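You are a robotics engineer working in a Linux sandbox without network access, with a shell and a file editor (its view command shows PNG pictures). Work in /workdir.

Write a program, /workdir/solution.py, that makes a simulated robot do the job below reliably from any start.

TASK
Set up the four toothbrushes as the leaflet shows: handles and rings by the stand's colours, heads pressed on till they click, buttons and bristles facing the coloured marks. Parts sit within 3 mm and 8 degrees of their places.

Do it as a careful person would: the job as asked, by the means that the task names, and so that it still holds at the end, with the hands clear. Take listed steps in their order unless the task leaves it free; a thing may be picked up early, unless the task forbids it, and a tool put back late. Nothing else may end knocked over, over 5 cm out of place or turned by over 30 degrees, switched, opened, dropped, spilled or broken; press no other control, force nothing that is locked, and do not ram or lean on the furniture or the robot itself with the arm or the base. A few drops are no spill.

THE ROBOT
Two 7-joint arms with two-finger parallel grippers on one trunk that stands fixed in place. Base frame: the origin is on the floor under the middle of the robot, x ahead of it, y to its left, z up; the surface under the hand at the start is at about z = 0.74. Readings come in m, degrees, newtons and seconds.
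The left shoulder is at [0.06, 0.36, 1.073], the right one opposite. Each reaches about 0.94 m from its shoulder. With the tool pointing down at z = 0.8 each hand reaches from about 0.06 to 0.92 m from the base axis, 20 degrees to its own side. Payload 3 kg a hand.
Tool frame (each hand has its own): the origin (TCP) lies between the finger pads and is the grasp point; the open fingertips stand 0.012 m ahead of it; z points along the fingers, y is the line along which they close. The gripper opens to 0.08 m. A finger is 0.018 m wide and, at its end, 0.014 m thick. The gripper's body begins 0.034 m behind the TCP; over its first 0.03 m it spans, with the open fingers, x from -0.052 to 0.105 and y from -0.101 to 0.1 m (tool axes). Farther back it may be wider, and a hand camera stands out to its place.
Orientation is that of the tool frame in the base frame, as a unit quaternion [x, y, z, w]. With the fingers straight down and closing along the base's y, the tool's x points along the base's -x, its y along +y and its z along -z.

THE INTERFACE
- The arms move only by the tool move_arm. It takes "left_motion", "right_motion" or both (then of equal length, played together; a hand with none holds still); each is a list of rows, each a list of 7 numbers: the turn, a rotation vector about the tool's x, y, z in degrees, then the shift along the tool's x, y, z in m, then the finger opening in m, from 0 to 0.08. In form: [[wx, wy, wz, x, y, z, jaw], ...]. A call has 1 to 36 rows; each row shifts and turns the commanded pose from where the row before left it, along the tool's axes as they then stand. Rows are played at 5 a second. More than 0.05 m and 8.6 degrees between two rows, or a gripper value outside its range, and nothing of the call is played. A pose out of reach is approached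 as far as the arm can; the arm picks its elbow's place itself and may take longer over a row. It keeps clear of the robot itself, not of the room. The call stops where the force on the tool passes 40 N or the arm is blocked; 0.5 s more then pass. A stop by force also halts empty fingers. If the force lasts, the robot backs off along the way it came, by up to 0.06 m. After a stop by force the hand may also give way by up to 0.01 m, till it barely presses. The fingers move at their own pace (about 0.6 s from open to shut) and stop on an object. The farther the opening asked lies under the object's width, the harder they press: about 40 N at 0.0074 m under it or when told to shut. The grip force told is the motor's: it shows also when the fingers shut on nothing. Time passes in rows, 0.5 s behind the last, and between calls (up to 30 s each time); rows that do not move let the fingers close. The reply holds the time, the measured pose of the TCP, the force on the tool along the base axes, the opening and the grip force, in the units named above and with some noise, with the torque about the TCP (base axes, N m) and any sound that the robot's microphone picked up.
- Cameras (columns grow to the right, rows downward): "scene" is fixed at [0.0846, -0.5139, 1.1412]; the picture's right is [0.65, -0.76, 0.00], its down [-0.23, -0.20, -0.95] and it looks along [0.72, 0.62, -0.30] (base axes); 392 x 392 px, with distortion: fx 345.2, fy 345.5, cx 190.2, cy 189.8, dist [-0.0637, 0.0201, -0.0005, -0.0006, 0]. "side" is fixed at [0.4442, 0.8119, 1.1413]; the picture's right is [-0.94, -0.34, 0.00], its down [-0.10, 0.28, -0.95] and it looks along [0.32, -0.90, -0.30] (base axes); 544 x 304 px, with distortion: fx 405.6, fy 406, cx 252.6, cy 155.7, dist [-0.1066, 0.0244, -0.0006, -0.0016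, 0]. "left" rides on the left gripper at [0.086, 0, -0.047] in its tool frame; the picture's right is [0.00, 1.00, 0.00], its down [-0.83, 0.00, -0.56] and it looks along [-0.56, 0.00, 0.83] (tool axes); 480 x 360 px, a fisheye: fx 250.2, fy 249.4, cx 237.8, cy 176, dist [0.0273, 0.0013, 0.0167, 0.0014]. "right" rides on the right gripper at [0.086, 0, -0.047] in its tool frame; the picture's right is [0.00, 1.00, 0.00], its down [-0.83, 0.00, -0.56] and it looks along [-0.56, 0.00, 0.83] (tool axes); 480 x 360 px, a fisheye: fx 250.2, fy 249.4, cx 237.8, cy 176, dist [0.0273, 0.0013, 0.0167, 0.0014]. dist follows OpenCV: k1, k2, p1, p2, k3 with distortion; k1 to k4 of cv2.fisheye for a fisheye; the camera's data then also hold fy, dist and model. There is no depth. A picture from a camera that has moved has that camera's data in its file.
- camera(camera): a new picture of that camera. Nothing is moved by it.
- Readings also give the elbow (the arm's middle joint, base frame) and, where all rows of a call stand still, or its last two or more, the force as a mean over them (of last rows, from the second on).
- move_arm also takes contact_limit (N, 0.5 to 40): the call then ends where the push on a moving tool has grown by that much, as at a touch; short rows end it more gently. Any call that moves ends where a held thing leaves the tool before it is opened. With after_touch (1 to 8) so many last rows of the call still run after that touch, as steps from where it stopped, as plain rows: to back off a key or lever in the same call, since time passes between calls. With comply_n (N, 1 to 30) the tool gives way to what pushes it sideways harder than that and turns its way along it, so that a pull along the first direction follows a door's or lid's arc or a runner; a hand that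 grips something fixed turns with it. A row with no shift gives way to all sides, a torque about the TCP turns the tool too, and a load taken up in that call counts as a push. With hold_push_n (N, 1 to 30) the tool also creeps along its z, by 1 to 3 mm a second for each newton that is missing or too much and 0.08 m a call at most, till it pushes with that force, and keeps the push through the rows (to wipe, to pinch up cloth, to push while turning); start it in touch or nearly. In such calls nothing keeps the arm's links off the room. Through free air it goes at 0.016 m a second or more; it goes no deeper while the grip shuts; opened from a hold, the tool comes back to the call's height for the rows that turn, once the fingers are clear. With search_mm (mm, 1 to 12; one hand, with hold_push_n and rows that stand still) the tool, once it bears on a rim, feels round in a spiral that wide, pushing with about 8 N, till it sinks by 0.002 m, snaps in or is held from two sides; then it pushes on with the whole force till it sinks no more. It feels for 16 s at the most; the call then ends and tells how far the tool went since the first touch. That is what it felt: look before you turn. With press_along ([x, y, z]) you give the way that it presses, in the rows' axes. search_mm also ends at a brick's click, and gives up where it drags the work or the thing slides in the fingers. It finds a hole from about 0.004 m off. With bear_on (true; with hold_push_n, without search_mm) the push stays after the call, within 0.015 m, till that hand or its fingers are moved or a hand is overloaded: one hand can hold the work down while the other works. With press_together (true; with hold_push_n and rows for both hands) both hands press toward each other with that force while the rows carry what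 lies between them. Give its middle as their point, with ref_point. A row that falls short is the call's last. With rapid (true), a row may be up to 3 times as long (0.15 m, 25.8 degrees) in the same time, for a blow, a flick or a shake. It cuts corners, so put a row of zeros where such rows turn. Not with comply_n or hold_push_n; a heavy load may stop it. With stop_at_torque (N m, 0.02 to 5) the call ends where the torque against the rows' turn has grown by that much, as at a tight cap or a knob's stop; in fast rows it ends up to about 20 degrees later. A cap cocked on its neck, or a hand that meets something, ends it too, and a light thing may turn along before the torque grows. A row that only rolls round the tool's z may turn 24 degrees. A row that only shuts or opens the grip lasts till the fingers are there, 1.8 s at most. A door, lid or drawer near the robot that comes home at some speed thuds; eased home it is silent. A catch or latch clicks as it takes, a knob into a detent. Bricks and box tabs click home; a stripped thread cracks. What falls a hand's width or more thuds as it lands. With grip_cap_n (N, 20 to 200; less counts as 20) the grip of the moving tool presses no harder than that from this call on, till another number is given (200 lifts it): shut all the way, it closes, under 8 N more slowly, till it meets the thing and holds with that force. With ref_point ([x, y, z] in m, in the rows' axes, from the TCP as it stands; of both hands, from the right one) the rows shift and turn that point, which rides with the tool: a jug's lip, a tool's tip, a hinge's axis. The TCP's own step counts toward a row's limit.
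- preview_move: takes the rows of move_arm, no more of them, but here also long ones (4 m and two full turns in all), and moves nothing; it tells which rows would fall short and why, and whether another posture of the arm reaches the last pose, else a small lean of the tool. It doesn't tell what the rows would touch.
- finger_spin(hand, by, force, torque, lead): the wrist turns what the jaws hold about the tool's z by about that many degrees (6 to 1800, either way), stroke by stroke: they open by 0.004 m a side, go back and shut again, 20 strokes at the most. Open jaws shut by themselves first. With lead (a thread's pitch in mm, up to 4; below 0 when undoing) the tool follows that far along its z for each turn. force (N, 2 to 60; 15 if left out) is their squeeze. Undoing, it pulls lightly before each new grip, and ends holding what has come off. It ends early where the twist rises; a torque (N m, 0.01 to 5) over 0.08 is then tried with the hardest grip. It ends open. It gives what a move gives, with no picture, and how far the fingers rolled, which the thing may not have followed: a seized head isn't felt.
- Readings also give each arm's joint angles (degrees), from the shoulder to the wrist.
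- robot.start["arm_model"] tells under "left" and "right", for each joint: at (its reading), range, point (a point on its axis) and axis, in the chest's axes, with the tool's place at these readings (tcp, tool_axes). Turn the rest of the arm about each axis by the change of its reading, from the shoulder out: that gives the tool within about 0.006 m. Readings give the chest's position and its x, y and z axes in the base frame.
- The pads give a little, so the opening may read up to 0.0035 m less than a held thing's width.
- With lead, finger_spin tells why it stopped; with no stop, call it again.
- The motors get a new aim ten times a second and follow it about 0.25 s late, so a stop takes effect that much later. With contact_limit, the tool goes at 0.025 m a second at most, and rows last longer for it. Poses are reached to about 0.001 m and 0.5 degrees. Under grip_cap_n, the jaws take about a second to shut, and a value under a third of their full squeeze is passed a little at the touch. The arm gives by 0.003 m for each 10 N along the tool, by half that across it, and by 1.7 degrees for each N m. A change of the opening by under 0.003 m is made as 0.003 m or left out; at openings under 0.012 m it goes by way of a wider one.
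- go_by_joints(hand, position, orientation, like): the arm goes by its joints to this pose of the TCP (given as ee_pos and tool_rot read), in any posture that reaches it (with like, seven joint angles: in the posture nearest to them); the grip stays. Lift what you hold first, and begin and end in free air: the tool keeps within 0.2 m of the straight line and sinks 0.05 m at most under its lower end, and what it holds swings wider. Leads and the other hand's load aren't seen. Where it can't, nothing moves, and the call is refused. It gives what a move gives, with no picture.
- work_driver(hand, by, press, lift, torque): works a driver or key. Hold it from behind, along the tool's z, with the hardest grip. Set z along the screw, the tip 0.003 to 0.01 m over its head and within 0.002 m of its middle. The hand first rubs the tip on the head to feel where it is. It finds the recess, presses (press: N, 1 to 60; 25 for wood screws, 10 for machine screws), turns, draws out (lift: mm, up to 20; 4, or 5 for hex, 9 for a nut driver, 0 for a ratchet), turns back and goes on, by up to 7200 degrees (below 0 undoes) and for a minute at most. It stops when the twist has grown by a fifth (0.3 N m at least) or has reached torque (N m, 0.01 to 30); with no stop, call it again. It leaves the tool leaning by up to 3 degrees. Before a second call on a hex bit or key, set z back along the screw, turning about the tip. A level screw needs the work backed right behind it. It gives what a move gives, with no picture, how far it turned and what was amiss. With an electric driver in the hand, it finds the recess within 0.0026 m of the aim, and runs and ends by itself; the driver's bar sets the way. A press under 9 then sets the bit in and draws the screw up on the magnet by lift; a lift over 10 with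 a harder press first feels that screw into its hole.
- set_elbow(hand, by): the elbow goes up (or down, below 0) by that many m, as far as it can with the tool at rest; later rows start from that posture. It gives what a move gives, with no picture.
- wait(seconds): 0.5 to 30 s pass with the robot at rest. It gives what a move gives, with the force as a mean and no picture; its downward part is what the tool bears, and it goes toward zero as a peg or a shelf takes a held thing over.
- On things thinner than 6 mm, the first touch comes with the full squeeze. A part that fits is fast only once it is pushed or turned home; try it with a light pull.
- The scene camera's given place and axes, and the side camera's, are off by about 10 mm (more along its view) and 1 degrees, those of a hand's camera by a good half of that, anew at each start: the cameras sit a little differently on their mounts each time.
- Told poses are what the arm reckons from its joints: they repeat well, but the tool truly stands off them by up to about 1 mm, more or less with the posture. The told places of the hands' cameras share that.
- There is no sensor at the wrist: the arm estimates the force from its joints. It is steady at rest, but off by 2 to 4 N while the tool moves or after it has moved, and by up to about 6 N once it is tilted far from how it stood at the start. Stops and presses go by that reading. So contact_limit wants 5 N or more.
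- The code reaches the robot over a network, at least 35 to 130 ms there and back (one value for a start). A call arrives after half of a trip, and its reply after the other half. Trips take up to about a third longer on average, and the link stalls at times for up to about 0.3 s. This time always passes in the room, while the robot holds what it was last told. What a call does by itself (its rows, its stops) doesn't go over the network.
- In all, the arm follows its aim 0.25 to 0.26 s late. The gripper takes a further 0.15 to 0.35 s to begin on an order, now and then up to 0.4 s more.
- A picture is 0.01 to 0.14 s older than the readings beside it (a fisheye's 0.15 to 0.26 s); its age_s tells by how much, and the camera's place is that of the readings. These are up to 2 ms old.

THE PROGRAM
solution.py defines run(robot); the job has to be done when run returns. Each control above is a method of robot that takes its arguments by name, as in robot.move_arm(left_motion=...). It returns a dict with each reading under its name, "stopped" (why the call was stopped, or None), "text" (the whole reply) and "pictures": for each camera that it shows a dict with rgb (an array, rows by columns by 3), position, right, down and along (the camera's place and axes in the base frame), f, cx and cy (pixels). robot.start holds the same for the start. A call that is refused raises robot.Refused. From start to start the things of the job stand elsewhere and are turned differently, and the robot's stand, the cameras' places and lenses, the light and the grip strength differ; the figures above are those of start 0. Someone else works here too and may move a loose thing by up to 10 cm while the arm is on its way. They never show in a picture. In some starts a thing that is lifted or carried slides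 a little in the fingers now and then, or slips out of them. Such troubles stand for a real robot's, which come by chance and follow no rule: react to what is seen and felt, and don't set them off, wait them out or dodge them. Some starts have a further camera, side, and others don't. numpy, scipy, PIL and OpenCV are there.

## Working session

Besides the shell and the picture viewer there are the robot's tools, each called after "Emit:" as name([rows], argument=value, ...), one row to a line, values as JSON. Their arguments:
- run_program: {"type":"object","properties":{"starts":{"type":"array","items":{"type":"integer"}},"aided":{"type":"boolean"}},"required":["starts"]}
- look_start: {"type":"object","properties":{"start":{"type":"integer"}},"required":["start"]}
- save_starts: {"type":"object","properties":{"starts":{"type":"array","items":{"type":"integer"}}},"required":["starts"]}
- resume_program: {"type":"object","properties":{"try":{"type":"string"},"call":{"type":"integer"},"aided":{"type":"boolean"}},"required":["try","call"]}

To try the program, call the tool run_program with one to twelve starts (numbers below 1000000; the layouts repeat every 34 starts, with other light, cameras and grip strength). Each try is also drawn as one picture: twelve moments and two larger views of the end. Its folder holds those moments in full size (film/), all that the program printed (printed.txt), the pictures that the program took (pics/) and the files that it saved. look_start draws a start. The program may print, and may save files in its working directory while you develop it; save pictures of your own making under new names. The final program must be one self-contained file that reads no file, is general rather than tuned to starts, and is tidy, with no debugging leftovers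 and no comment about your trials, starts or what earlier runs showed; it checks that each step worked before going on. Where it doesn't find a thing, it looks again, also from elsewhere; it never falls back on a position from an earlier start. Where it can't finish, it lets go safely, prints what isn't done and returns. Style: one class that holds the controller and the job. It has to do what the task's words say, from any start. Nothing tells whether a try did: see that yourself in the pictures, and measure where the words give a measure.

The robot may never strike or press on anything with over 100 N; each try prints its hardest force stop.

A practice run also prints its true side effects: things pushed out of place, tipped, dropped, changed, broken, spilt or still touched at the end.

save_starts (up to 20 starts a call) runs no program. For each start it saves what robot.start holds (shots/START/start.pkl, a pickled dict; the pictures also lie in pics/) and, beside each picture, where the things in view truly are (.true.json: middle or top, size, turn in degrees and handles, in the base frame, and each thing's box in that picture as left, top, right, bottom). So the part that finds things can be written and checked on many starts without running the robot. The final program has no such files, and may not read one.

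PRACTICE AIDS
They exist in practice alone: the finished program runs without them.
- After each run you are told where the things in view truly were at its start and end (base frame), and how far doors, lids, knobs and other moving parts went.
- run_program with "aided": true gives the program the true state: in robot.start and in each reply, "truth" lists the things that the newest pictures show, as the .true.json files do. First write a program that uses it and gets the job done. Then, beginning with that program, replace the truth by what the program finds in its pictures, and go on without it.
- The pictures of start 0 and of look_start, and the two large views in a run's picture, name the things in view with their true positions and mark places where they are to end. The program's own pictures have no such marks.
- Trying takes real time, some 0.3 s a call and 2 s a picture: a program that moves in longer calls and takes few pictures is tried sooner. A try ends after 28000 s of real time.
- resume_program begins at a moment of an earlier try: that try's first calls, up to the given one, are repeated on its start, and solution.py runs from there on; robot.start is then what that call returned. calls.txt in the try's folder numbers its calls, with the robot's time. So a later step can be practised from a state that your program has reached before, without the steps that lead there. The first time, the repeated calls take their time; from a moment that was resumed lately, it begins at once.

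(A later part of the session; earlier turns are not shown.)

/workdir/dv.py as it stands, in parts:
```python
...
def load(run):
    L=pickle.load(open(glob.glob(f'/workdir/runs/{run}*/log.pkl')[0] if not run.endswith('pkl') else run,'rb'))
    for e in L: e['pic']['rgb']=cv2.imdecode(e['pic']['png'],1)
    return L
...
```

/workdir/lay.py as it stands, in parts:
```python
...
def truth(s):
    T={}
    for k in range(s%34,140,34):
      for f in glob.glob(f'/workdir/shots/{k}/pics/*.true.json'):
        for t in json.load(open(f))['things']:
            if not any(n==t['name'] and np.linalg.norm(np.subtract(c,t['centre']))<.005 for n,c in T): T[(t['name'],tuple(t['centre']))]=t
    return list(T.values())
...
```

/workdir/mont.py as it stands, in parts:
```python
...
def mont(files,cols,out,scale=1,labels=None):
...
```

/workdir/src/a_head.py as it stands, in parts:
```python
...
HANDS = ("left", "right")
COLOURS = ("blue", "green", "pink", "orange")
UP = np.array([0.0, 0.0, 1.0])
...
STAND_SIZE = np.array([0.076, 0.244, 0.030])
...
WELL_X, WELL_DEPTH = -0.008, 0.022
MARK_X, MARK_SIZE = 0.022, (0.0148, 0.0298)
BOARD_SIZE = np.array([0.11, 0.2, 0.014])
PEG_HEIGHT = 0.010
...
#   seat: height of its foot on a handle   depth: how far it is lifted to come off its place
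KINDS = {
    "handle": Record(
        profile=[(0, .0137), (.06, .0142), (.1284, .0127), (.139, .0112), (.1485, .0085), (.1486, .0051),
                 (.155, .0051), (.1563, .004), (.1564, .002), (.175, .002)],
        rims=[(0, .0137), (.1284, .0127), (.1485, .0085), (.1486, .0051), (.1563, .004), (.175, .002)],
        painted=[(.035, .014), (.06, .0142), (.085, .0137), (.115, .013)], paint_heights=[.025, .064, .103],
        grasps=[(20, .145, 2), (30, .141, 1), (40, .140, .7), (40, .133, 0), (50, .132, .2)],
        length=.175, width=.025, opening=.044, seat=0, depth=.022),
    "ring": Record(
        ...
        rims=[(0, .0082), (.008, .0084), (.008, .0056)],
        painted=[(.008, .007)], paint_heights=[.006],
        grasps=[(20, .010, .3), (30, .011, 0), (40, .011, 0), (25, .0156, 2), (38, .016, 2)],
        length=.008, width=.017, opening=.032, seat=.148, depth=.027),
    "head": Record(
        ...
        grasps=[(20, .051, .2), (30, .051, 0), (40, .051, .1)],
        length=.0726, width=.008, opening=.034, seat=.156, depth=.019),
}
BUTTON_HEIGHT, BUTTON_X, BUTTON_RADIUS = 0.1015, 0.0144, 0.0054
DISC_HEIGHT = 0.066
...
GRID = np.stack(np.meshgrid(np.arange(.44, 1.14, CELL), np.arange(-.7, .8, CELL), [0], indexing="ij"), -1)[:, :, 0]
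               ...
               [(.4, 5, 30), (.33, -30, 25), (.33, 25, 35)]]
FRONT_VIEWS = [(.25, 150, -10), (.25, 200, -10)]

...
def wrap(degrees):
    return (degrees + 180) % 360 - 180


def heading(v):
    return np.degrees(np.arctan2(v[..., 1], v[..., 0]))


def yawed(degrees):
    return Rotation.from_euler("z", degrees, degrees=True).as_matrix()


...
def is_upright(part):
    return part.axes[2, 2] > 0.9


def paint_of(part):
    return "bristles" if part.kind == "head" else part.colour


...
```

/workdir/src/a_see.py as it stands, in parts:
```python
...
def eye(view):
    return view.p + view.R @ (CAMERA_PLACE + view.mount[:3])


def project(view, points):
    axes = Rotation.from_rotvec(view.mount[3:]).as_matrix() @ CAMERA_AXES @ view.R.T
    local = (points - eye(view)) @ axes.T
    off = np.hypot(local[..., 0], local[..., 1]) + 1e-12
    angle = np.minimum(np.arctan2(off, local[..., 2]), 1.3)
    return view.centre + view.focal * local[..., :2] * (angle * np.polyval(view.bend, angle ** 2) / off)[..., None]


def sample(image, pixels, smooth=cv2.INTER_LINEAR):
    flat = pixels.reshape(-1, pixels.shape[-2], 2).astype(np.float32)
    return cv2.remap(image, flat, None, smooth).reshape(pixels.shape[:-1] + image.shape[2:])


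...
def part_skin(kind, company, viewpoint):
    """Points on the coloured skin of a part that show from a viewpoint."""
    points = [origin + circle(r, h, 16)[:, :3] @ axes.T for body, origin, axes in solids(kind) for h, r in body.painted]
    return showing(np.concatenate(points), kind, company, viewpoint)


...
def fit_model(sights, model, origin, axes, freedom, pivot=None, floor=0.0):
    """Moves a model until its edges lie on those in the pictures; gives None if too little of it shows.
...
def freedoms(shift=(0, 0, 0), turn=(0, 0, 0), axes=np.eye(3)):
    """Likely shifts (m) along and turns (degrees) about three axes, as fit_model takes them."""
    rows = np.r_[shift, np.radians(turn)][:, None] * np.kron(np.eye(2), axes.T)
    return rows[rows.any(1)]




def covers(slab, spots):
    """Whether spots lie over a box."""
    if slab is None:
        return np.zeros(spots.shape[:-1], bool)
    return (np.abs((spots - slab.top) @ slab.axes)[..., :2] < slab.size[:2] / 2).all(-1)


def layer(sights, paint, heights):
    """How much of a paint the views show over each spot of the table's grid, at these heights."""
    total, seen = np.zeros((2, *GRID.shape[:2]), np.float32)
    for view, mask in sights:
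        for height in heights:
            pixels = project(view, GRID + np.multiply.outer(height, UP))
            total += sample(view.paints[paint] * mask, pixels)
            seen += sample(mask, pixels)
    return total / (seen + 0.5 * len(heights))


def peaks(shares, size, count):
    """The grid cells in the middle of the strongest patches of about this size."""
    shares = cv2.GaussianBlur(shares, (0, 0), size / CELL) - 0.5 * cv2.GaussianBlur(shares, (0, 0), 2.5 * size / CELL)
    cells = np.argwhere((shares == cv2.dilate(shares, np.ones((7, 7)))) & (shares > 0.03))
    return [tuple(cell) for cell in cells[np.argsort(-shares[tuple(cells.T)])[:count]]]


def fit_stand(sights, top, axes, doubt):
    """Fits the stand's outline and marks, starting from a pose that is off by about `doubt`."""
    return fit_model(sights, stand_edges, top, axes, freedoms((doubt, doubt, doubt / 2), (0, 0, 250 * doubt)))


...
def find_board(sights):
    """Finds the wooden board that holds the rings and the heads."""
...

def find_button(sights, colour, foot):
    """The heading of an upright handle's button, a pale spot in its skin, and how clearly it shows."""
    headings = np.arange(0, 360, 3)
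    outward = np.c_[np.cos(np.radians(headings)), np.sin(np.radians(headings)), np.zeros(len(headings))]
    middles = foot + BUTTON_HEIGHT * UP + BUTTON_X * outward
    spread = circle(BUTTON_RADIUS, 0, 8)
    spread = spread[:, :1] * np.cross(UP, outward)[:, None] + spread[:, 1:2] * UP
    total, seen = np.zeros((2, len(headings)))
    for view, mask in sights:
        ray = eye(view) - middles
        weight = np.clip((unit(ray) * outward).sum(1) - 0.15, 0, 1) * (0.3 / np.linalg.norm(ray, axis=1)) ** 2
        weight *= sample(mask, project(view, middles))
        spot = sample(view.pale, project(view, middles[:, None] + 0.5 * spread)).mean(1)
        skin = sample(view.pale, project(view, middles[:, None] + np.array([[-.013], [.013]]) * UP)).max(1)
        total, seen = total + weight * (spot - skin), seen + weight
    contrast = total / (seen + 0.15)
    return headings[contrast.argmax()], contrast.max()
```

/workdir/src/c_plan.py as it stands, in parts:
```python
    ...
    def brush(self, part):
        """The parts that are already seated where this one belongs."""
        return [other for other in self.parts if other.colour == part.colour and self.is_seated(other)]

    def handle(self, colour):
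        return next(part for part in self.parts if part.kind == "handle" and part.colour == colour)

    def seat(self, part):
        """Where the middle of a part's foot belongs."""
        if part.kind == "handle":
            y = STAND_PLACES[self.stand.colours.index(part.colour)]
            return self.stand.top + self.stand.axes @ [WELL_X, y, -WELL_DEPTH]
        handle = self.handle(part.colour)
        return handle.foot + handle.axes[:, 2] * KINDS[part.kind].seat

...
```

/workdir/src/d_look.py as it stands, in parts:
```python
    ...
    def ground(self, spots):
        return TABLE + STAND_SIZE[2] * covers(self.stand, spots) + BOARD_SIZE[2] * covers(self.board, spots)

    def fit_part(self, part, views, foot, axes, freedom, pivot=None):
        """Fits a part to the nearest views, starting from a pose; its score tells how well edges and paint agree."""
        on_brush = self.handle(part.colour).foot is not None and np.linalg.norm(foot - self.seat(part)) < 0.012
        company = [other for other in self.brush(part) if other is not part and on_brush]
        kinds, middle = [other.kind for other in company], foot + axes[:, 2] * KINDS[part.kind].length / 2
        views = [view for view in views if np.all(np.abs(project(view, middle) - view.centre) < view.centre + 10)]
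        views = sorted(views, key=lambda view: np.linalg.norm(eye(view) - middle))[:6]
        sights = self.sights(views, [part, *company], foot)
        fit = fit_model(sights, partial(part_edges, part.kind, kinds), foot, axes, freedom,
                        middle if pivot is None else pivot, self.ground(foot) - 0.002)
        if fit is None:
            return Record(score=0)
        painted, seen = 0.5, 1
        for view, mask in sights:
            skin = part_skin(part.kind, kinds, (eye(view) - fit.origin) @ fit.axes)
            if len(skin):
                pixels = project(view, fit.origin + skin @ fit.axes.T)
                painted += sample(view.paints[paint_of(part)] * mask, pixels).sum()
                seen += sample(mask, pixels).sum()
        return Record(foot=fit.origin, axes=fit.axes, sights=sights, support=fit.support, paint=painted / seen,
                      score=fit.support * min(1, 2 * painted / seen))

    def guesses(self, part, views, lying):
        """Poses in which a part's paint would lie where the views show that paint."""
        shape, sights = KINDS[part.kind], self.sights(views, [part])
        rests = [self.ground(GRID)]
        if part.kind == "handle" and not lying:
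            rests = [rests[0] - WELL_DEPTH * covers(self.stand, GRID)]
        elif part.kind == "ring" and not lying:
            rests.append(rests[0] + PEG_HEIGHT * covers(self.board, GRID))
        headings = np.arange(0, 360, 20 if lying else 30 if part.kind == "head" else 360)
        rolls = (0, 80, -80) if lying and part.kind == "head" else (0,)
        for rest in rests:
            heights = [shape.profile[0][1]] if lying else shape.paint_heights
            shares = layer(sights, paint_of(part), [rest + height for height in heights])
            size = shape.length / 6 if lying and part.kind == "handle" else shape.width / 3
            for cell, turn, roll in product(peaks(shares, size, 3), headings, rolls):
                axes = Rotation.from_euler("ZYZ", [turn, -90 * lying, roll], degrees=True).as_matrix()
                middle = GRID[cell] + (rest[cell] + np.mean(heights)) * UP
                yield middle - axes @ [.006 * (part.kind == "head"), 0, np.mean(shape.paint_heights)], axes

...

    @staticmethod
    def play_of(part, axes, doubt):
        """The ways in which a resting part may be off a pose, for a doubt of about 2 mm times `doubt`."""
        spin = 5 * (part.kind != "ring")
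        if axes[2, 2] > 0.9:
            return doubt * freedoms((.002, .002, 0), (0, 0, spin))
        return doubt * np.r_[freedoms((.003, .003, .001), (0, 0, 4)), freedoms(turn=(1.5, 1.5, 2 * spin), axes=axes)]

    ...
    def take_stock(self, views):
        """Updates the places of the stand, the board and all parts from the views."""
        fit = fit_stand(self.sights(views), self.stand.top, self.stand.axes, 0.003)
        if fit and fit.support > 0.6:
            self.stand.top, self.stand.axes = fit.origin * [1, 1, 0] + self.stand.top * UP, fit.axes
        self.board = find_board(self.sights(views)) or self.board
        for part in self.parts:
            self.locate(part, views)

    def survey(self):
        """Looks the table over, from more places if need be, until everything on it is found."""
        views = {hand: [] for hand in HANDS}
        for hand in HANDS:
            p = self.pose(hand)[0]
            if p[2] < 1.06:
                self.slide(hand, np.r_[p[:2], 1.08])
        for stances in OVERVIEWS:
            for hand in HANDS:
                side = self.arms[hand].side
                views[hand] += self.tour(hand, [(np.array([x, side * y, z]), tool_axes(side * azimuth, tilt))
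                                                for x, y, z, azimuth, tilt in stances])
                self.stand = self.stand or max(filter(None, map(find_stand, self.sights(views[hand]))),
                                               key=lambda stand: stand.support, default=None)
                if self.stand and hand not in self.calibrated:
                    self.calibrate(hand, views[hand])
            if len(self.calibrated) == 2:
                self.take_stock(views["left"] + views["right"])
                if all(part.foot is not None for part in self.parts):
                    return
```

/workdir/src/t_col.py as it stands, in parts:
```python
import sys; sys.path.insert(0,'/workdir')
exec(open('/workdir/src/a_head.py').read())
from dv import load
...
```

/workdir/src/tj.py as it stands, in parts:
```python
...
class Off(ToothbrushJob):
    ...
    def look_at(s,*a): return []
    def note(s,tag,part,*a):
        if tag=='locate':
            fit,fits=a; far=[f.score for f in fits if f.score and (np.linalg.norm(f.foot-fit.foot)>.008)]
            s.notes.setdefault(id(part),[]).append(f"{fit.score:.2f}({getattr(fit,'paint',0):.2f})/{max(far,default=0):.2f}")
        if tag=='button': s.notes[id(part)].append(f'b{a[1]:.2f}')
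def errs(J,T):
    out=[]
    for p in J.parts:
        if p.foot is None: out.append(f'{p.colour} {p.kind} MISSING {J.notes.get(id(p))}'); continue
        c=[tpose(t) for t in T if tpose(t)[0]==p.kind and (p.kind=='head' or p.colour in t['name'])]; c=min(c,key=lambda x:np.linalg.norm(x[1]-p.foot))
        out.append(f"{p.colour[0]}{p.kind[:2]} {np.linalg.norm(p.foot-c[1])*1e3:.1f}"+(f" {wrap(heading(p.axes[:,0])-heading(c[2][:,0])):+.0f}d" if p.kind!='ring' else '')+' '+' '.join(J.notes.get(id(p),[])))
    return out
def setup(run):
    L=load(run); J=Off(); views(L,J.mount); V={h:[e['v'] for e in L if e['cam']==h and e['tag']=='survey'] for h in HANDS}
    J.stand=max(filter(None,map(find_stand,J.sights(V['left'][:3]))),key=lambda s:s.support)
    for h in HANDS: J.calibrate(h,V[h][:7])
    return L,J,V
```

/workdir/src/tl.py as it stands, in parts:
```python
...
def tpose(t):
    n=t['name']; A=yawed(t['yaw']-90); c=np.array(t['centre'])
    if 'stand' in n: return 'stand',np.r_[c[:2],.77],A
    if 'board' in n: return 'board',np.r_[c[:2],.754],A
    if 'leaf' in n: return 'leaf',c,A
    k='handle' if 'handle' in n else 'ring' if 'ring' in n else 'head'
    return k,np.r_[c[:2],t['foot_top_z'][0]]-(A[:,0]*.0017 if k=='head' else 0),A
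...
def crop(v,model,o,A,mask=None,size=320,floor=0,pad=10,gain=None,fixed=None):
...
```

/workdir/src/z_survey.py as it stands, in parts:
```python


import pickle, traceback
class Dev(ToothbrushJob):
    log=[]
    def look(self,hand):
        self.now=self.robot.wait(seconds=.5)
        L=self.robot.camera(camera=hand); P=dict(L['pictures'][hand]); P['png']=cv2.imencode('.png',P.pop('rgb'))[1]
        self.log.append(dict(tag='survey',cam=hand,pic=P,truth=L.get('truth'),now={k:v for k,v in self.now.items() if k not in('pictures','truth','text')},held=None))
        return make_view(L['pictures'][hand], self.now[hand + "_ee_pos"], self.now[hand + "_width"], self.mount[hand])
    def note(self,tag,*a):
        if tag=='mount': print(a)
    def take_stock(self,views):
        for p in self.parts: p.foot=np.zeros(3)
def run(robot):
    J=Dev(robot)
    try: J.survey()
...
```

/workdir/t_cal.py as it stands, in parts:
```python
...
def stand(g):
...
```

View /workdir/v/a.png

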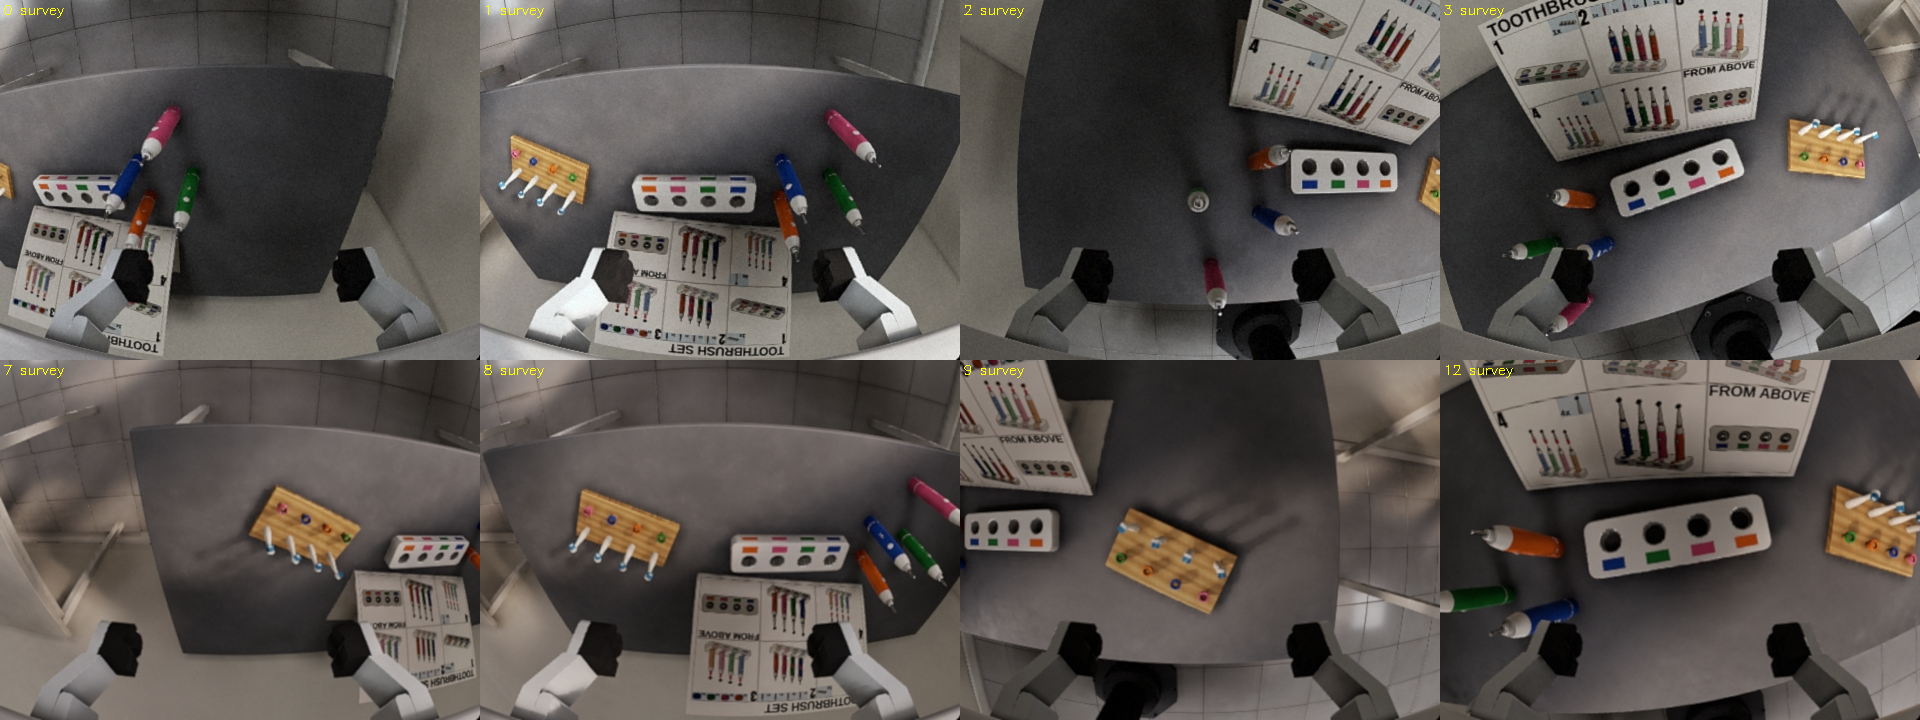

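```bash
cd /workdir; python - <<'E'
s=open('src/a_head.py').read()
s=s.replace("painted=[(.008, .007)], paint_heights=[.006],","painted=[(0, .007), (.004, .0084), (.008, .007)], paint_heights=[.006],")
s=s.replace("seat=0, depth=.022)","seat=0, depth=.022, sight=.55)").replace("seat=.148, depth=.027)","seat=.148, depth=.027, sight=.3)").replace("seat=.156, depth=.019)","seat=.156, depth=.019, sight=.3)")
s=s.replace("KINDS = {","#   paint_heights: where its colour is     sight: the distance up to which it can be measured\nKINDS = {")
s=s.replace("FRONT_VIEWS =","CLOSE_VIEWS = [(.22, -5, 44), (.22, 5, 14)]\nROUND_VIEWS = [(.26, 130, 0), (.26, 230, 0), (.26, 0, 0)]\nFRONT_VIEWS =")
open('src/a_head.py','w').write(s)
s=open('src/a_see.py').read()
s=s.replace('''            pixels = project(view, GRID + np.multiply.outer(height, UP))
            total += sample(view.paints[paint] * mask, pixels)
            seen += sample(mask, pixels)
    return total / (seen + 0.5 * len(heights))
''','''            points = GRID + np.multiply.outer(height, UP)
            pixels, weight = project(view, points), (0.2 / ((points - eye(view)) ** 2).sum(2)) ** 1.5
            total += weight * sample(view.paints[paint] * mask, pixels)
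            seen += weight * sample(mask, pixels)
    return total / (seen + 0.3 * len(heights))
''')
open('src/a_see.py','w').write(s)
s=open('src/d_look.py').read()
a=s.index("    def fit_part"); b=s.index("    @staticmethod\n    def play_of")
s=s[:a]+'''    def fit_part(self, part, views, foot, axes, freedom, pivot=None):
        """Fits a part to the views, starting from a pose; its score tells how well edges and paint agree."""
        shape = KINDS[part.kind]
        on_brush = self.handle(part.colour).foot is not None and np.linalg.norm(foot - self.seat(part)) < 0.012
        company = [other for other in self.brush(part) if other is not part and on_brush]
        kinds, middle = [other.kind for other in company], foot + axes[:, 2] * shape.length / 2
        views = [view for view in views if np.linalg.norm(eye(view) - middle) < shape.sight
                 and np.all(np.abs(project(view, middle) - view.centre) < view.centre + 10)]
        sights = self.sights(views, [part, *company], foot)
        fit = fit_model(sights, partial(part_edges, part.kind, kinds), foot, axes, freedom,
                        middle if pivot is None else pivot, self.ground(foot) - 0.002)
        if fit is None:
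            return Record(support=0, score=0)
        painted, seen = 0, 4
        for view, mask in sights:
            skin = part_skin(part.kind, kinds, (eye(view) - fit.origin) @ fit.axes)
            if len(skin):
                pixels = project(view, fit.origin + skin @ fit.axes.T)
                painted += sample(view.paints[paint_of(part)] * mask, pixels).sum()
                seen += sample(mask, pixels).sum()
        return Record(foot=fit.origin, axes=fit.axes, sights=sights, support=fit.support, paint=painted / seen,
                      score=fit.support * min(1, 2.5 * painted / seen))

    def spots(self, part, views, lying):
        """Where the middle of a standing or lying part's paint may be, to judge by the colours in the views."""
        shape, sights, rests = KINDS[part.kind], self.sights(views, [part]), [self.ground(GRID)]
        if part.kind == "handle" and not lying:
            rests = [rests[0] - WELL_DEPTH * covers(self.stand, GRID)]
        elif part.kind == "ring" and not lying:
            rests.insert(0, rests[0] + PEG_HEIGHT * covers(self.board, GRID))
        marks = Record(top=self.stand.top + MARK_X * self.stand.axes[:, 0], axes=self.stand.axes,
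                       size=STAND_SIZE * [0.4, 1, 1])
        heights = [shape.profile[0][1]] if lying else shape.paint_heights
        size = shape.length / 6 if lying and part.kind == "handle" else max(shape.width / 3, 0.004)
        for rest in rests:
            shares = layer(sights, paint_of(part), [rest + height for height in heights])
            for cell in peaks(shares * ~covers(marks, GRID), size, 3):
                yield GRID[cell] + (rest[cell] + np.mean(heights)) * UP

    def guesses(self, part, views, lying):
        """Standing or lying poses that put a part's paint on the spots where the views show it."""
        headings = np.arange(0, 360, 20 if lying else 30 if part.kind == "head" else 360)
        rolls = (0, 80, -80) if lying and part.kind == "head" else (0,)
        middle = [.006 * (part.kind == "head"), 0, np.mean(KINDS[part.kind].paint_heights)]
        for spot, turn, roll in product(self.spots(part, views, lying), headings, rolls):
            axes = Rotation.from_euler("ZYZ", [turn, -90 * lying, roll], degrees=True).as_matrix()
            yield spot - axes @ middle, axes

    def locate(self, part, views):
        """Finds a part in the views, wherever it stands or lies; tells whether it did."""
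        last_seen = [] if part.foot is None else [(part.foot, part.axes)]
        others = [other.foot for other in self.parts if other is not part and other.kind == part.kind
                  and other.foot is not None]
        part.foot = None
        for poses in (last_seen, self.guesses(part, views, False), self.guesses(part, views, True)):
            fits = [self.fit_part(part, views, foot, axes, self.play_of(part, axes, 2)) for foot, axes in poses
                    if all(np.linalg.norm(foot - other) > 0.012 for other in others)]
            fit = max(fits, key=lambda fit: fit.score, default=Record(score=0))
            self.note("locate", part, fit, fits)
            if fit.score < 0.5:
                continue
            if part.kind == "handle" and is_upright(fit):
                facing, contrast = find_button(fit.sights, fit.foot)
                self.note("button", part, facing, contrast)
                if contrast < 0.15:
                    return False
                fit.axes = yawed(facing)
            fit = self.fit_part(part, views, fit.foot, fit.axes, self.play_of(part, fit.axes, 0.7))
            if fit.score > 0.4:
                part.foot, part.axes = fit.foot, fit.axes
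                return True
        return False

    def look_closely(self, spot, stances):
        """Pictures of a spot, by the nearer hand if it gets there."""
        near, far = HANDS if spot[1] > 0 else HANDS[::-1]
        return self.look_at(near, spot, stances) or self.look_at(far, spot, stances)

    def search(self, part, views):
        """Locates a part, if need be with closer looks at the likely spots, which are added to the views."""
        if self.locate(part, views):
            return
        visited = []
        for spot in [*self.spots(part, views, False), *self.spots(part, views, True)]:
            if all(np.linalg.norm(spot - other) > 0.06 for other in visited):
                visited.append(spot)
                views += self.look_closely(spot, ROUND_VIEWS if part.kind == "handle" else CLOSE_VIEWS)
                if self.locate(part, views):
                    return

'''+s[b:]
a=s.index("        self.board = find_board"); b=s.index("    def survey")
s=s[:a]+'''        self.board = find_board(self.sights(views)) or self.board
        for part in self.parts[:4]:
            self.search(part, views)
        if all(part.foot is not None for part in self.parts[:4]):
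            if self.board:
                views += self.look_closely(self.board.top + 0.03 * UP, CLOSE_VIEWS)
            for part in self.parts[4:]:
                self.search(part, views)

'''+s[b:]
open('src/d_look.py','w').write(s)
s=open('src/a_see.py').read().replace("def find_button(sights, colour, foot)","def find_button(sights, foot)"); open('src/a_see.py','w').write(s)
s=open('src/z_survey.py').read()
s=s.replace("""    def take_stock(self,views):
        for p in self.parts: p.foot=np.zeros(3)
""","""    def take_stock(self,views):
        self.board=find_board(self.sights(views)); self.look_closely(self.board.top + 0.03 * UP, CLOSE_VIEWS)
        for p in self.parts: p.foot=np.zeros(3)
""").replace("if tag=='mount': print(a)","pass")
open('src/z_survey.py','w').write(s)
E
cat > src/t_s.py <<'E'
from tj import *
for s in sys.argv[1:]:
    L,J,V=setup(f'runs/013_start{s}/log.pkl'); J.parts=J.parts[:4]; t=time.time(); J.take_stock(V['left']+V['right'])
    print(s,'%.0fs'%(time.time()-t),' | '.join(errs(J,truth(int(s)))).replace('0.00(0.00)/0.00 ',''),flush=True)
E
export OMP_NUM_THREADS=1; (python src/t_s.py 1 2 4 7 8 > v/o1.txt 2>&1 & python src/t_s.py 9 10 12 13 14 > v/o2.txt 2>&1; wait); cat v/o1.txt v/o2.txt
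```

```text
1 4s bha 0.5 +3d 0.68(0.59)/0.07 b0.46 | gha 0.3 +1d 0.75(0.84)/0.06 b0.38 | pha 0.4 +2d 0.77(0.87)/0.11 b0.34 | oha 0.3 +2d 0.81(0.61)/0.09 b0.52
2 4s bha 1.0 +7d 0.76(0.70)/0.08 b0.34 | gha 1.2 +6d 0.75(0.73)/0.11 b0.36 | pha 1.8 +4d 0.78(0.85)/0.12 b0.33 | oha 1.7 -4d 0.75(0.59)/0.10 b0.50
4 4s bha 1.3 +3d 0.78(0.72)/0.07 b0.46 | gha 0.5 +13d 0.76(0.81)/0.09 b0.27 | pha 0.5 +1d 0.74(0.84)/0.13 b0.26 | oha 0.6 -3d 0.76(0.55)/0.07 b0.37
7 4s bha 0.8 +1d 0.81(0.67)/0.05 b0.57 | gha 1.2 +8d 0.77(0.64)/0.07 b0.24 | pha 1.6 +6d 0.77(0.70)/0.16 b0.21 | oha 1.0 +3d 0.83(0.61)/0.08 b0.40
8 4s bha 0.5 +2d 0.80(0.73)/0.14 b0.53 | gha 1.3 +14d 0.80(0.78)/0.13 b0.17 | pha 0.9 +4d 0.77(0.77)/0.16 b0.37 | oha 0.8 +6d 0.74(0.56)/0.05 b0.30
9 5s bha 1.6 +3d 0.76(0.78)/0.40 b0.57 | gha 1.4 +2d 0.78(0.69)/0.07 b0.42 | pha 1.8 +4d 0.78(0.85)/0.13 b0.29 | oha 1.1 +0d 0.80(0.62)/0.06 b0.44
10 4s bha 0.7 -4d 0.79(0.79)/0.08 b0.51 | gha 1.5 +4d 0.62(0.41)/0.09 b0.38 | pha 0.8 +2d 0.86(0.93)/0.25 b0.43 | oha 0.8 +3d 0.81(0.62)/0.08 b0.62
12 4s bha 0.8 +5d 0.73(0.70)/0.11 b0.51 | gha 1.5 +8d 0.78(0.73)/0.10 b0.28 | pha 0.6 +0d 0.77(0.91)/0.10 b0.30 | oha 0.4 +1d 0.73(0.44)/0.06 b0.49
13 7s bha 1.1 +2d 0.78(0.73)/0.23 b0.58 | green handle MISSING ['0.00(0.00)/0.00', '0.77(0.83)/0.21', 'b0.05', '0.00(0.00)/0.00', '0.77(0.83)/0.21', 'b0.05', '0.00(0.00)/0.00', '0.77(0.83)/0.21', 'b0.05', '0.00(0.00)/0.00', '0.77(0.83)/0.21', 'b0.05', '0.00(0.00)/0.00', '0.77(0.83)/0.21', 'b0.05'] | pha 1.3 +1d 0.81(0.92)/0.14 b0.32 | oha 0.8 +1d 0.79(0.58)/0.15 b0.37
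14 3s bha 0.9 +2d 0.75(0.76)/0.09 b0.50 | gha 1.9 +7d 0.77(0.77)/0.07 b0.37 | pha 0.8 -5d 0.79(0.83)/0.12 b0.31 | oha 1.2 +2d 0.79(0.56)/0.06 b0.41
```

```bash
cd /workdir; cat > src/t_y.py <<'E'
from tj import *
rows=[];ims=[];lab=[]
for s in sys.argv[1:]:
    L,J,V=setup(f'runs/013_start{s}/log.pkl'); J.parts=J.parts[:4]; W=V['left']+V['right']
    for p in J.parts:
        c=[tpose(t) for t in truth(int(s)) if t['name']==p.colour+' toothbrush handle'][0]; p.foot,p.axes=c[1],c[2]
    for p in J.parts:
        for i,v in enumerate(W):
            ray=(eye(v)-p.foot-UP*.1)@p.axes; d=np.linalg.norm(ray)
            if ray[0]/d<.2: continue
            f=J.fit_part(p,[v],p.foot,p.axes,freedoms((.002,.002,0),(0,0,8)))
            if f.score<.4 or sample(f.sights[0][1],project(v,p.foot+p.axes@[.0144,0,.1015])[None])[0]<1: continue
            e=wrap(heading(f.axes[:,0])-heading(p.axes[:,0])); rows.append((d,ray[0]/d,heading(ray),e,*((f.foot-p.foot)[:2]*1e3),i))
            if abs(e)>4 and len(ims)<12: ims.append(crop(v,partial(part_edges,'handle',[]),f.foot,f.axes,size=300,fixed=([0,0,.11],25))); lab.append(f'{e:.0f} d{d:.2f} az{heading(ray):.0f}')
R=np.array(rows)
for lo,hi in ((0,15),(15,30),(30,45),(45,60),(60,90)):
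    for sg in (-1,1):
        m=(R[:,2]*sg>lo)&(R[:,2]*sg<=hi); print(sg*lo,sg*hi,m.sum(),R[m,3].mean().round(1),R[m,3].std().round(1),R[m,4:6].mean(0).round(1))
mont(ims,6,'v/a.png',1,lab)
E
python src/t_y.py 1 2 4 7 8 9 10 12 13 14
```

```text
0 -15 11 -0.1 0.8 [-0.3  0.3]
0 15 9 0.6 0.9 [-0.3  0.6]
-15 -30 6 -1.1 0.6 [-0.3  0.6]
15 30 13 1.3 1.0 [-0.1  0.7]
-30 -45 5 -2.3 0.6 [ 0.3 -0.2]
30 45 25 1.6 0.6 [-0.3  0.5]
-45 -60 9 -2.4 1.0 [0.4 0.2]
45 60 34 2.5 0.7 [-0.7  0.5]
-60 -90 3 -2.6 0.8 [-0.3 -0.6]
60 90 28 2.7 1.9 [-0.6  0.1]
```

View /workdir/v/a.png

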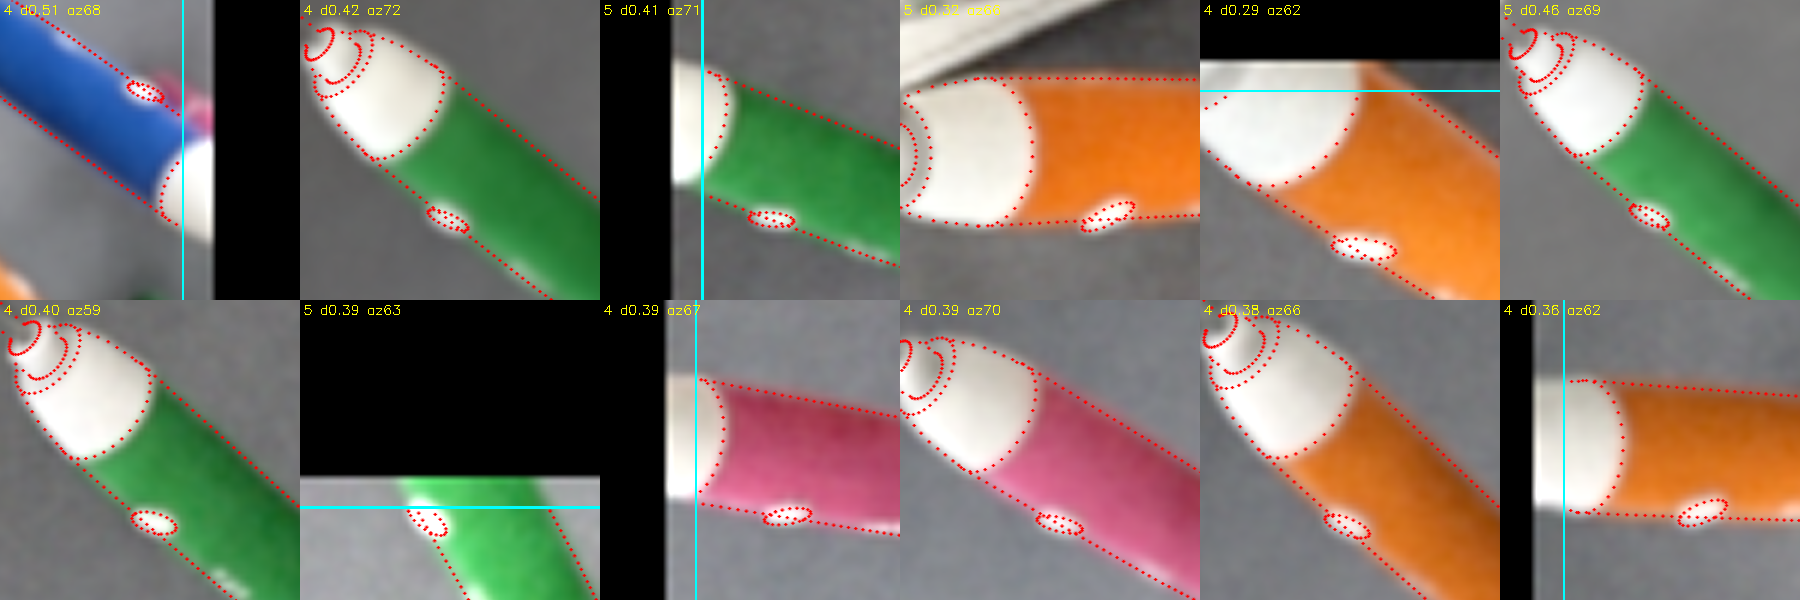

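```bash
cd /workdir; python - <<'E'
s=open('src/a_head.py').read().replace("0.1015, 0.0144, 0.0054","0.1015, 0.0139, 0.0055"); open('src/a_head.py','w').write(s)
s=open('src/a_see.py').read().replace("middles[:, None] + 0.5 * spread","middles[:, None] + 0.7 * spread"); open('src/a_see.py','w').write(s)
s=open('src/d_look.py').read()
a=s.index('            if part.kind == "handle" and is_upright(fit):'); b=s.index("    def look_closely")
s=s[:a]+'''            fit = self.fit_part(part, views, fit.foot, fit.axes, self.play_of(part, fit.axes, 0.7))
            if fit.score < 0.4:
                continue
            if part.kind == "handle" and is_upright(fit):
                facing = self.button_heading(part, fit)
                if facing is None:
                    return False
                fit.axes = yawed(facing)
            part.foot, part.axes = fit.foot, fit.axes
            return True
        return False

    def button_heading(self, part, fit):
        """Where an upright handle's button faces, or None if no view shows it well."""
        facing, contrast = find_button(fit.sights, fit.foot)
        self.note("button", part, facing, contrast)
        if contrast < 0.15:
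            return None
        for _ in range(2):
            turns, weights, axes = [], [], yawed(facing)
            button = fit.foot + axes @ [BUTTON_X, 0, BUTTON_HEIGHT]
            for view, mask in fit.sights:
                ray = (eye(view) - button) @ axes
                if abs(heading(ray)) < 62 and sample(mask, project(view, button[None]))[0] > 0.99:
                    own = self.fit_part(part, [view], fit.foot, axes, freedoms((.002, .002, 0), (0, 0, 10)))
                    if own.support > 0.4:
                        turns.append(wrap(heading(own.axes[:, 0]) - facing))
                        weights.append((ray[0] / (ray @ ray)) ** 2)
            if sum(weights) < 0.8:
                return None
            facing += np.average(turns, weights=weights)
        return facing

'''+s[b:]
open('src/d_look.py','w').write(s)
E
export OMP_NUM_THREADS=1; (python src/t_s.py 1 2 4 7 8 > v/o1.txt 2>&1 & python src/t_s.py 9 10 12 13 14 > v/o2.txt 2>&1; wait); cat v/o1.txt v/o2.txt | sed -E "s/MISSING \[([^]]{40})[^]]*\]/MISSING \1/g"
```

```text
1 5s bha 0.5 +2d 0.68(0.59)/0.07 b0.44 | gha 0.3 +1d 0.75(0.84)/0.06 b0.35 | pha 0.4 +0d 0.77(0.87)/0.11 b0.31 | oha 0.3 +2d 0.81(0.61)/0.09 b0.45
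2 4s bha 0.9 +0d 0.75(0.70)/0.08 b0.33 | gha 1.2 +3d 0.75(0.73)/0.11 b0.32 | pha 1.8 +0d 0.78(0.85)/0.12 b0.30 | oha 1.8 +0d 0.74(0.59)/0.10 b0.44
4 4s bha 1.3 +2d 0.78(0.72)/0.07 b0.44 | gha 0.6 +2d 0.76(0.81)/0.09 b0.26 | pha 0.6 +0d 0.72(0.85)/0.13 b0.26 | oha 0.6 -3d 0.75(0.55)/0.07 b0.34
7 4s bha 0.8 -0d 0.80(0.66)/0.05 b0.52 | gha 1.2 +2d 0.77(0.64)/0.07 b0.22 | pha 1.6 +2d 0.77(0.70)/0.16 b0.18 | oha 1.1 +3d 0.83(0.61)/0.08 b0.33
8 4s bha 0.5 +0d 0.79(0.70)/0.14 b0.49 | gha 1.3 +7d 0.80(0.78)/0.13 b0.16 | pha 1.0 +1d 0.77(0.77)/0.16 b0.34 | oha 0.8 +5d 0.74(0.56)/0.05 b0.27
9 5s bha 1.6 +2d 0.77(0.78)/0.40 b0.53 | gha 1.4 +1d 0.78(0.69)/0.07 b0.38 | pha 1.8 +2d 0.78(0.85)/0.13 b0.27 | oha 1.1 -2d 0.80(0.62)/0.06 b0.38
10 4s bha 0.7 -0d 0.78(0.80)/0.08 b0.47 | gha 1.4 +2d 0.62(0.41)/0.09 b0.37 | pha 0.8 -0d 0.86(0.93)/0.26 b0.38 | oha 0.9 +1d 0.81(0.62)/0.08 b0.52
12 4s bha 0.9 +2d 0.73(0.70)/0.11 b0.48 | gha 1.5 +1d 0.78(0.73)/0.10 b0.26 | pha 0.6 +1d 0.77(0.91)/0.10 b0.26 | oha 0.4 -0d 0.73(0.43)/0.06 b0.42
13 8s bha 1.1 +1d 0.78(0.73)/0.23 b0.55 | green handle MISSING '0.00(0.00)/0.00', '0.77(0.83)/0.21', 'b | pha 1.3 +1d 0.80(0.92)/0.14 b0.28 | oha 0.8 -0d 0.79(0.58)/0.15 b0.31
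14 4s bha 0.9 +3d 0.76(0.76)/0.09 b0.43 | gha 2.0 +4d 0.77(0.77)/0.07 b0.35 | pha 0.8 -1d 0.78(0.83)/0.12 b0.27 | oha 1.3 +0d 0.79(0.56)/0.06 b0.37
```

```bash
cd /workdir; sed -i 's/abs(heading(ray)) < 62/abs(heading(ray)) < 56/; s/sum(weights) < 0.8/sum(weights) < 1/' src/d_look.py; cat > src/t_h.py <<'E'
from tj import *
import collections
S=collections.defaultdict(list); ims=[];lab=[]
def world(J,L,i):
    e=L[i]
    for p in J.parts: p.foot=None
    heads=[p for p in J.parts if p.kind=='head']
    for t in e['truth']:
        k,o,A=tpose(t)
        if k=='stand': J.stand=Record(top=o,axes=A,size=STAND_SIZE,colours=list(COLOURS))
        elif k=='board': J.board=Record(top=o,axes=A,size=BOARD_SIZE)
        elif k!='leaf':
            p=heads.pop(0) if k=='head' else next(p for p in J.parts if p.kind==k and p.colour in t['name']); p.foot,p.axes,p.tilt=o,A,t['tilt']
for run in ('012_start3','012_start6','012_start0'):
    L=load(run); views(L,pickle.load(open(f'v/{run}.mount.pkl','rb'))); J=Off(); world(J,L,3)
    for i,e in enumerate(L):
        w=e['tag'].split()
        if len(w)<3 or (run=='012_start3' and i>56) or (run=='012_start6' and i>70): continue
        v=e['v']; world(J,L,i); tag,kind,col=w
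        c=[p for p in J.parts if p.kind==kind and p.foot is not None and (kind=='head' or p.colour==col)]
        if not c: continue
        part=min(c,key=lambda p:np.linalg.norm((p.foot-(eye(v) if tag=='over' else v.p))[:2]))
        if kind=='head':
            o=next(p for p in J.parts if p.kind=='head' and p.colour==col); o.colour,part.colour=part.colour,col
        def rec(name,f,p,model=None):
            if not f or not f.support: S[name].append([np.nan]*7); return
            o=getattr(f,'foot',None); o=f.origin if o is None else o
            S[name].append([*((o-p[0])*1e3),wrap(heading(f.axes[:,0])-heading(p[1][:,0])),np.degrees(np.arccos(min(1,f.axes[2,2]))),f.support,getattr(f,'paint',0)])
            if name in sys.argv[1:]: ims.append(crop(v,model,o,f.axes,mask=f.sights[0][1],size=300,floor=.0,pad=5)); lab.append(f'{i} {f.support:.2f}')
        rs=np.random.default_rng(i); spin=8*(kind=='head')
        if tag in('over','open','released'):
            f=J.fit_part(part,[v],part.foot+rs.normal(size=3)*[.0015,.0015,0],yawed(rs.normal()*spin/2)@part.axes,freedoms((.003,.003,0),(0,0,spin)))
            rec(tag+'_'+kind,f,(part.foot,part.axes),partial(part_edges,kind,[]))
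        else:
            h=e['held']; foot,axes=v.p+v.R@h['foot'],v.R@h['axes']
            fr=np.r_[freedoms((.0015,.0005,.0015),(.7,2,.7),v.R),freedoms(turn=(0,0,spin/2),axes=axes)]
            f=J.fit_part(part,[v],foot,axes,fr,v.p); rec(tag+'_'+kind,f,(part.foot,part.axes),partial(part_edges,kind,[]))
            if tag=='seat':
                if kind=='handle': rec('target_stand',fit_stand(J.sights([v]),J.stand.top,J.stand.axes,.002),(J.stand.top,J.stand.axes))
                else:
                    H=J.handle(col)
                    if H.foot is not None and np.linalg.norm((H.foot-eye(v))[:2])<.08: rec('target_'+kind,J.fit_part(H,[v],H.foot+rs.normal(size=3)*[.001,.001,0],H.axes,freedoms((.002,.002,0))),(H.foot,H.axes),partial(part_edges,'handle',['ring']*(kind=='head')))
for k,r in sorted(S.items()):
    r=np.array(r); print('%-16s'%k,len(r),'nan',np.isnan(r[:,0]).sum(),'mean',np.nanmean(r[:,:5],0).round(1),'sd',np.nanstd(r[:,:5],0).round(1),'max',np.nanmax(abs(r[:,:5]),0).round(1),'sup',np.nanmin(r[:,5]).round(2),np.nanmedian(r[:,5]).round(2),'paint',np.nanmin(r[:,6]).round(2))
if ims: mont(ims[:24],6,'v/a.png',1,lab)
E
python src/t_h.py seat_ring seat_head target_head target_ring
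```

```text
lifted_handle    11 nan 0 mean [-0.1 -0.1  0.2  0.   0.3] sd [0.5 0.7 0.5 0.  0.2] max [0.8 1.3 1.3 0.1 0.7] sup 0.62 0.83 paint 0.0
lifted_head      3 nan 0 mean [-0.3  0.2 -0.3 -0.   0.8] sd [0.4 0.3 0.5 1.3 0.5] max [0.8 0.5 0.6 1.8 1.6] sup 0.65 0.85 paint 0.08
lifted_ring      9 nan 0 mean [ 0.1 -0.1 -0.1 -0.3  0.4] sd [0.3 0.4 0.5 0.5 0.3] max [0.6 1.  0.7 1.  1. ] sup 0.69 0.73 paint 0.62
open_handle      11 nan 0 mean [ 0.2 -0.1  0.   0.   0. ] sd [0.3 0.5 0.  0.  0. ] max [0.7 1.  0.  0.  0. ] sup 0.7 0.79 paint 0.0
open_head        3 nan 0 mean [-0.1  0.1  0.   0.7  0. ] sd [0.2 0.3 0.  0.5 0. ] max [0.4 0.5 0.  1.2 0. ] sup 0.59 0.76 paint 0.19
open_ring        9 nan 0 mean [0.4 0.  0.  0.  0. ] sd [0.3 0.5 0.  0.  0. ] max [0.7 1.  0.  0.  0. ] sup 0.65 0.76 paint 0.64
over_handle      11 nan 0 mean [ 0.2 -0.1  0.   0.   0. ] sd [0.3 0.4 0.  0.  0. ] max [0.8 1.  0.  0.  0. ] sup 0.62 0.77 paint 0.0
over_head        3 nan 0 mean [-0.1 -0.1  0.   0.4  0. ] sd [0.3 0.2 0.  0.5 0. ] max [0.4 0.3 0.  1.1 0. ] sup 0.89 0.89 paint 0.46
over_ring        9 nan 0 mean [-0.1  0.1  0.   0.   0. ] sd [0.5 0.5 0.  0.  0. ] max [0.9 0.9 0.  0.  0. ] sup 0.72 0.88 paint 0.61
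released_handle  10 nan 0 mean [-0.2 -0.3  0.   0.   0. ] sd [0.4 0.5 0.  0.  0. ] max [0.8 1.  0.  0.  0. ] sup 0.73 0.78 paint 0.0
released_head    3 nan 0 mean [-0.3  0.2  0.  -0.9  0. ] sd [1.  0.4 0.  0.8 0. ] max [1.7 0.6 0.  2.  0. ] sup 0.25 0.64 paint 0.0
released_ring    9 nan 0 mean [0.4 0.1 0.  0.  0. ] sd [0.3 0.5 0.  0.  0. ] max [0.8 0.9 0.  0.  0. ] sup 0.65 0.76 paint 0.54
seat_handle      10 nan 0 mean [-0.5 -0.3  0.3 -0.3  0.4] sd [0.7 0.6 0.6 1.1 0.2] max [1.5 1.5 1.3 3.6 0.8] sup 0.66 0.82 paint 0.0
seat_head        3 nan 0 mean [-1.2  0.1  0.2  0.1  2.4] sd [2.  0.5 0.8 0.7 2.3] max [4.  0.8 1.  0.9 5.5] sup 0.76 0.78 paint 0.28
seat_ring        9 nan 0 mean [ 0.4 -0.3 -0.  -0.2  0.3] sd [0.4 0.5 0.7 0.4 0.2] max [0.8 1.  1.4 1.1 0.6] sup 0.61 0.76 paint 0.67
target_head      2 nan 0 mean [ 0.4 -0.4  0.   0.   0. ] sd [0.5 0.7 0.  0.  0. ] max [0.8 1.1 0.  0.  0. ] sup 0.54 0.58 paint 0.0
target_ring      8 nan 0 mean [-0.1 -0.4  0.   0.   0. ] sd [0.5 0.4 0.  0.  0. ] max [0.7 1.  0.  0.  0. ] sup 0.6 0.74 paint 0.0
target_stand     10 nan 0 mean [-0.6 -0.3  0.3 -0.   0. ] sd [0.4 0.4 0.6 0.1 0. ] max [1.1 1.2 1.  0.2 0. ] sup 0.97 0.98 paint 0.0
```

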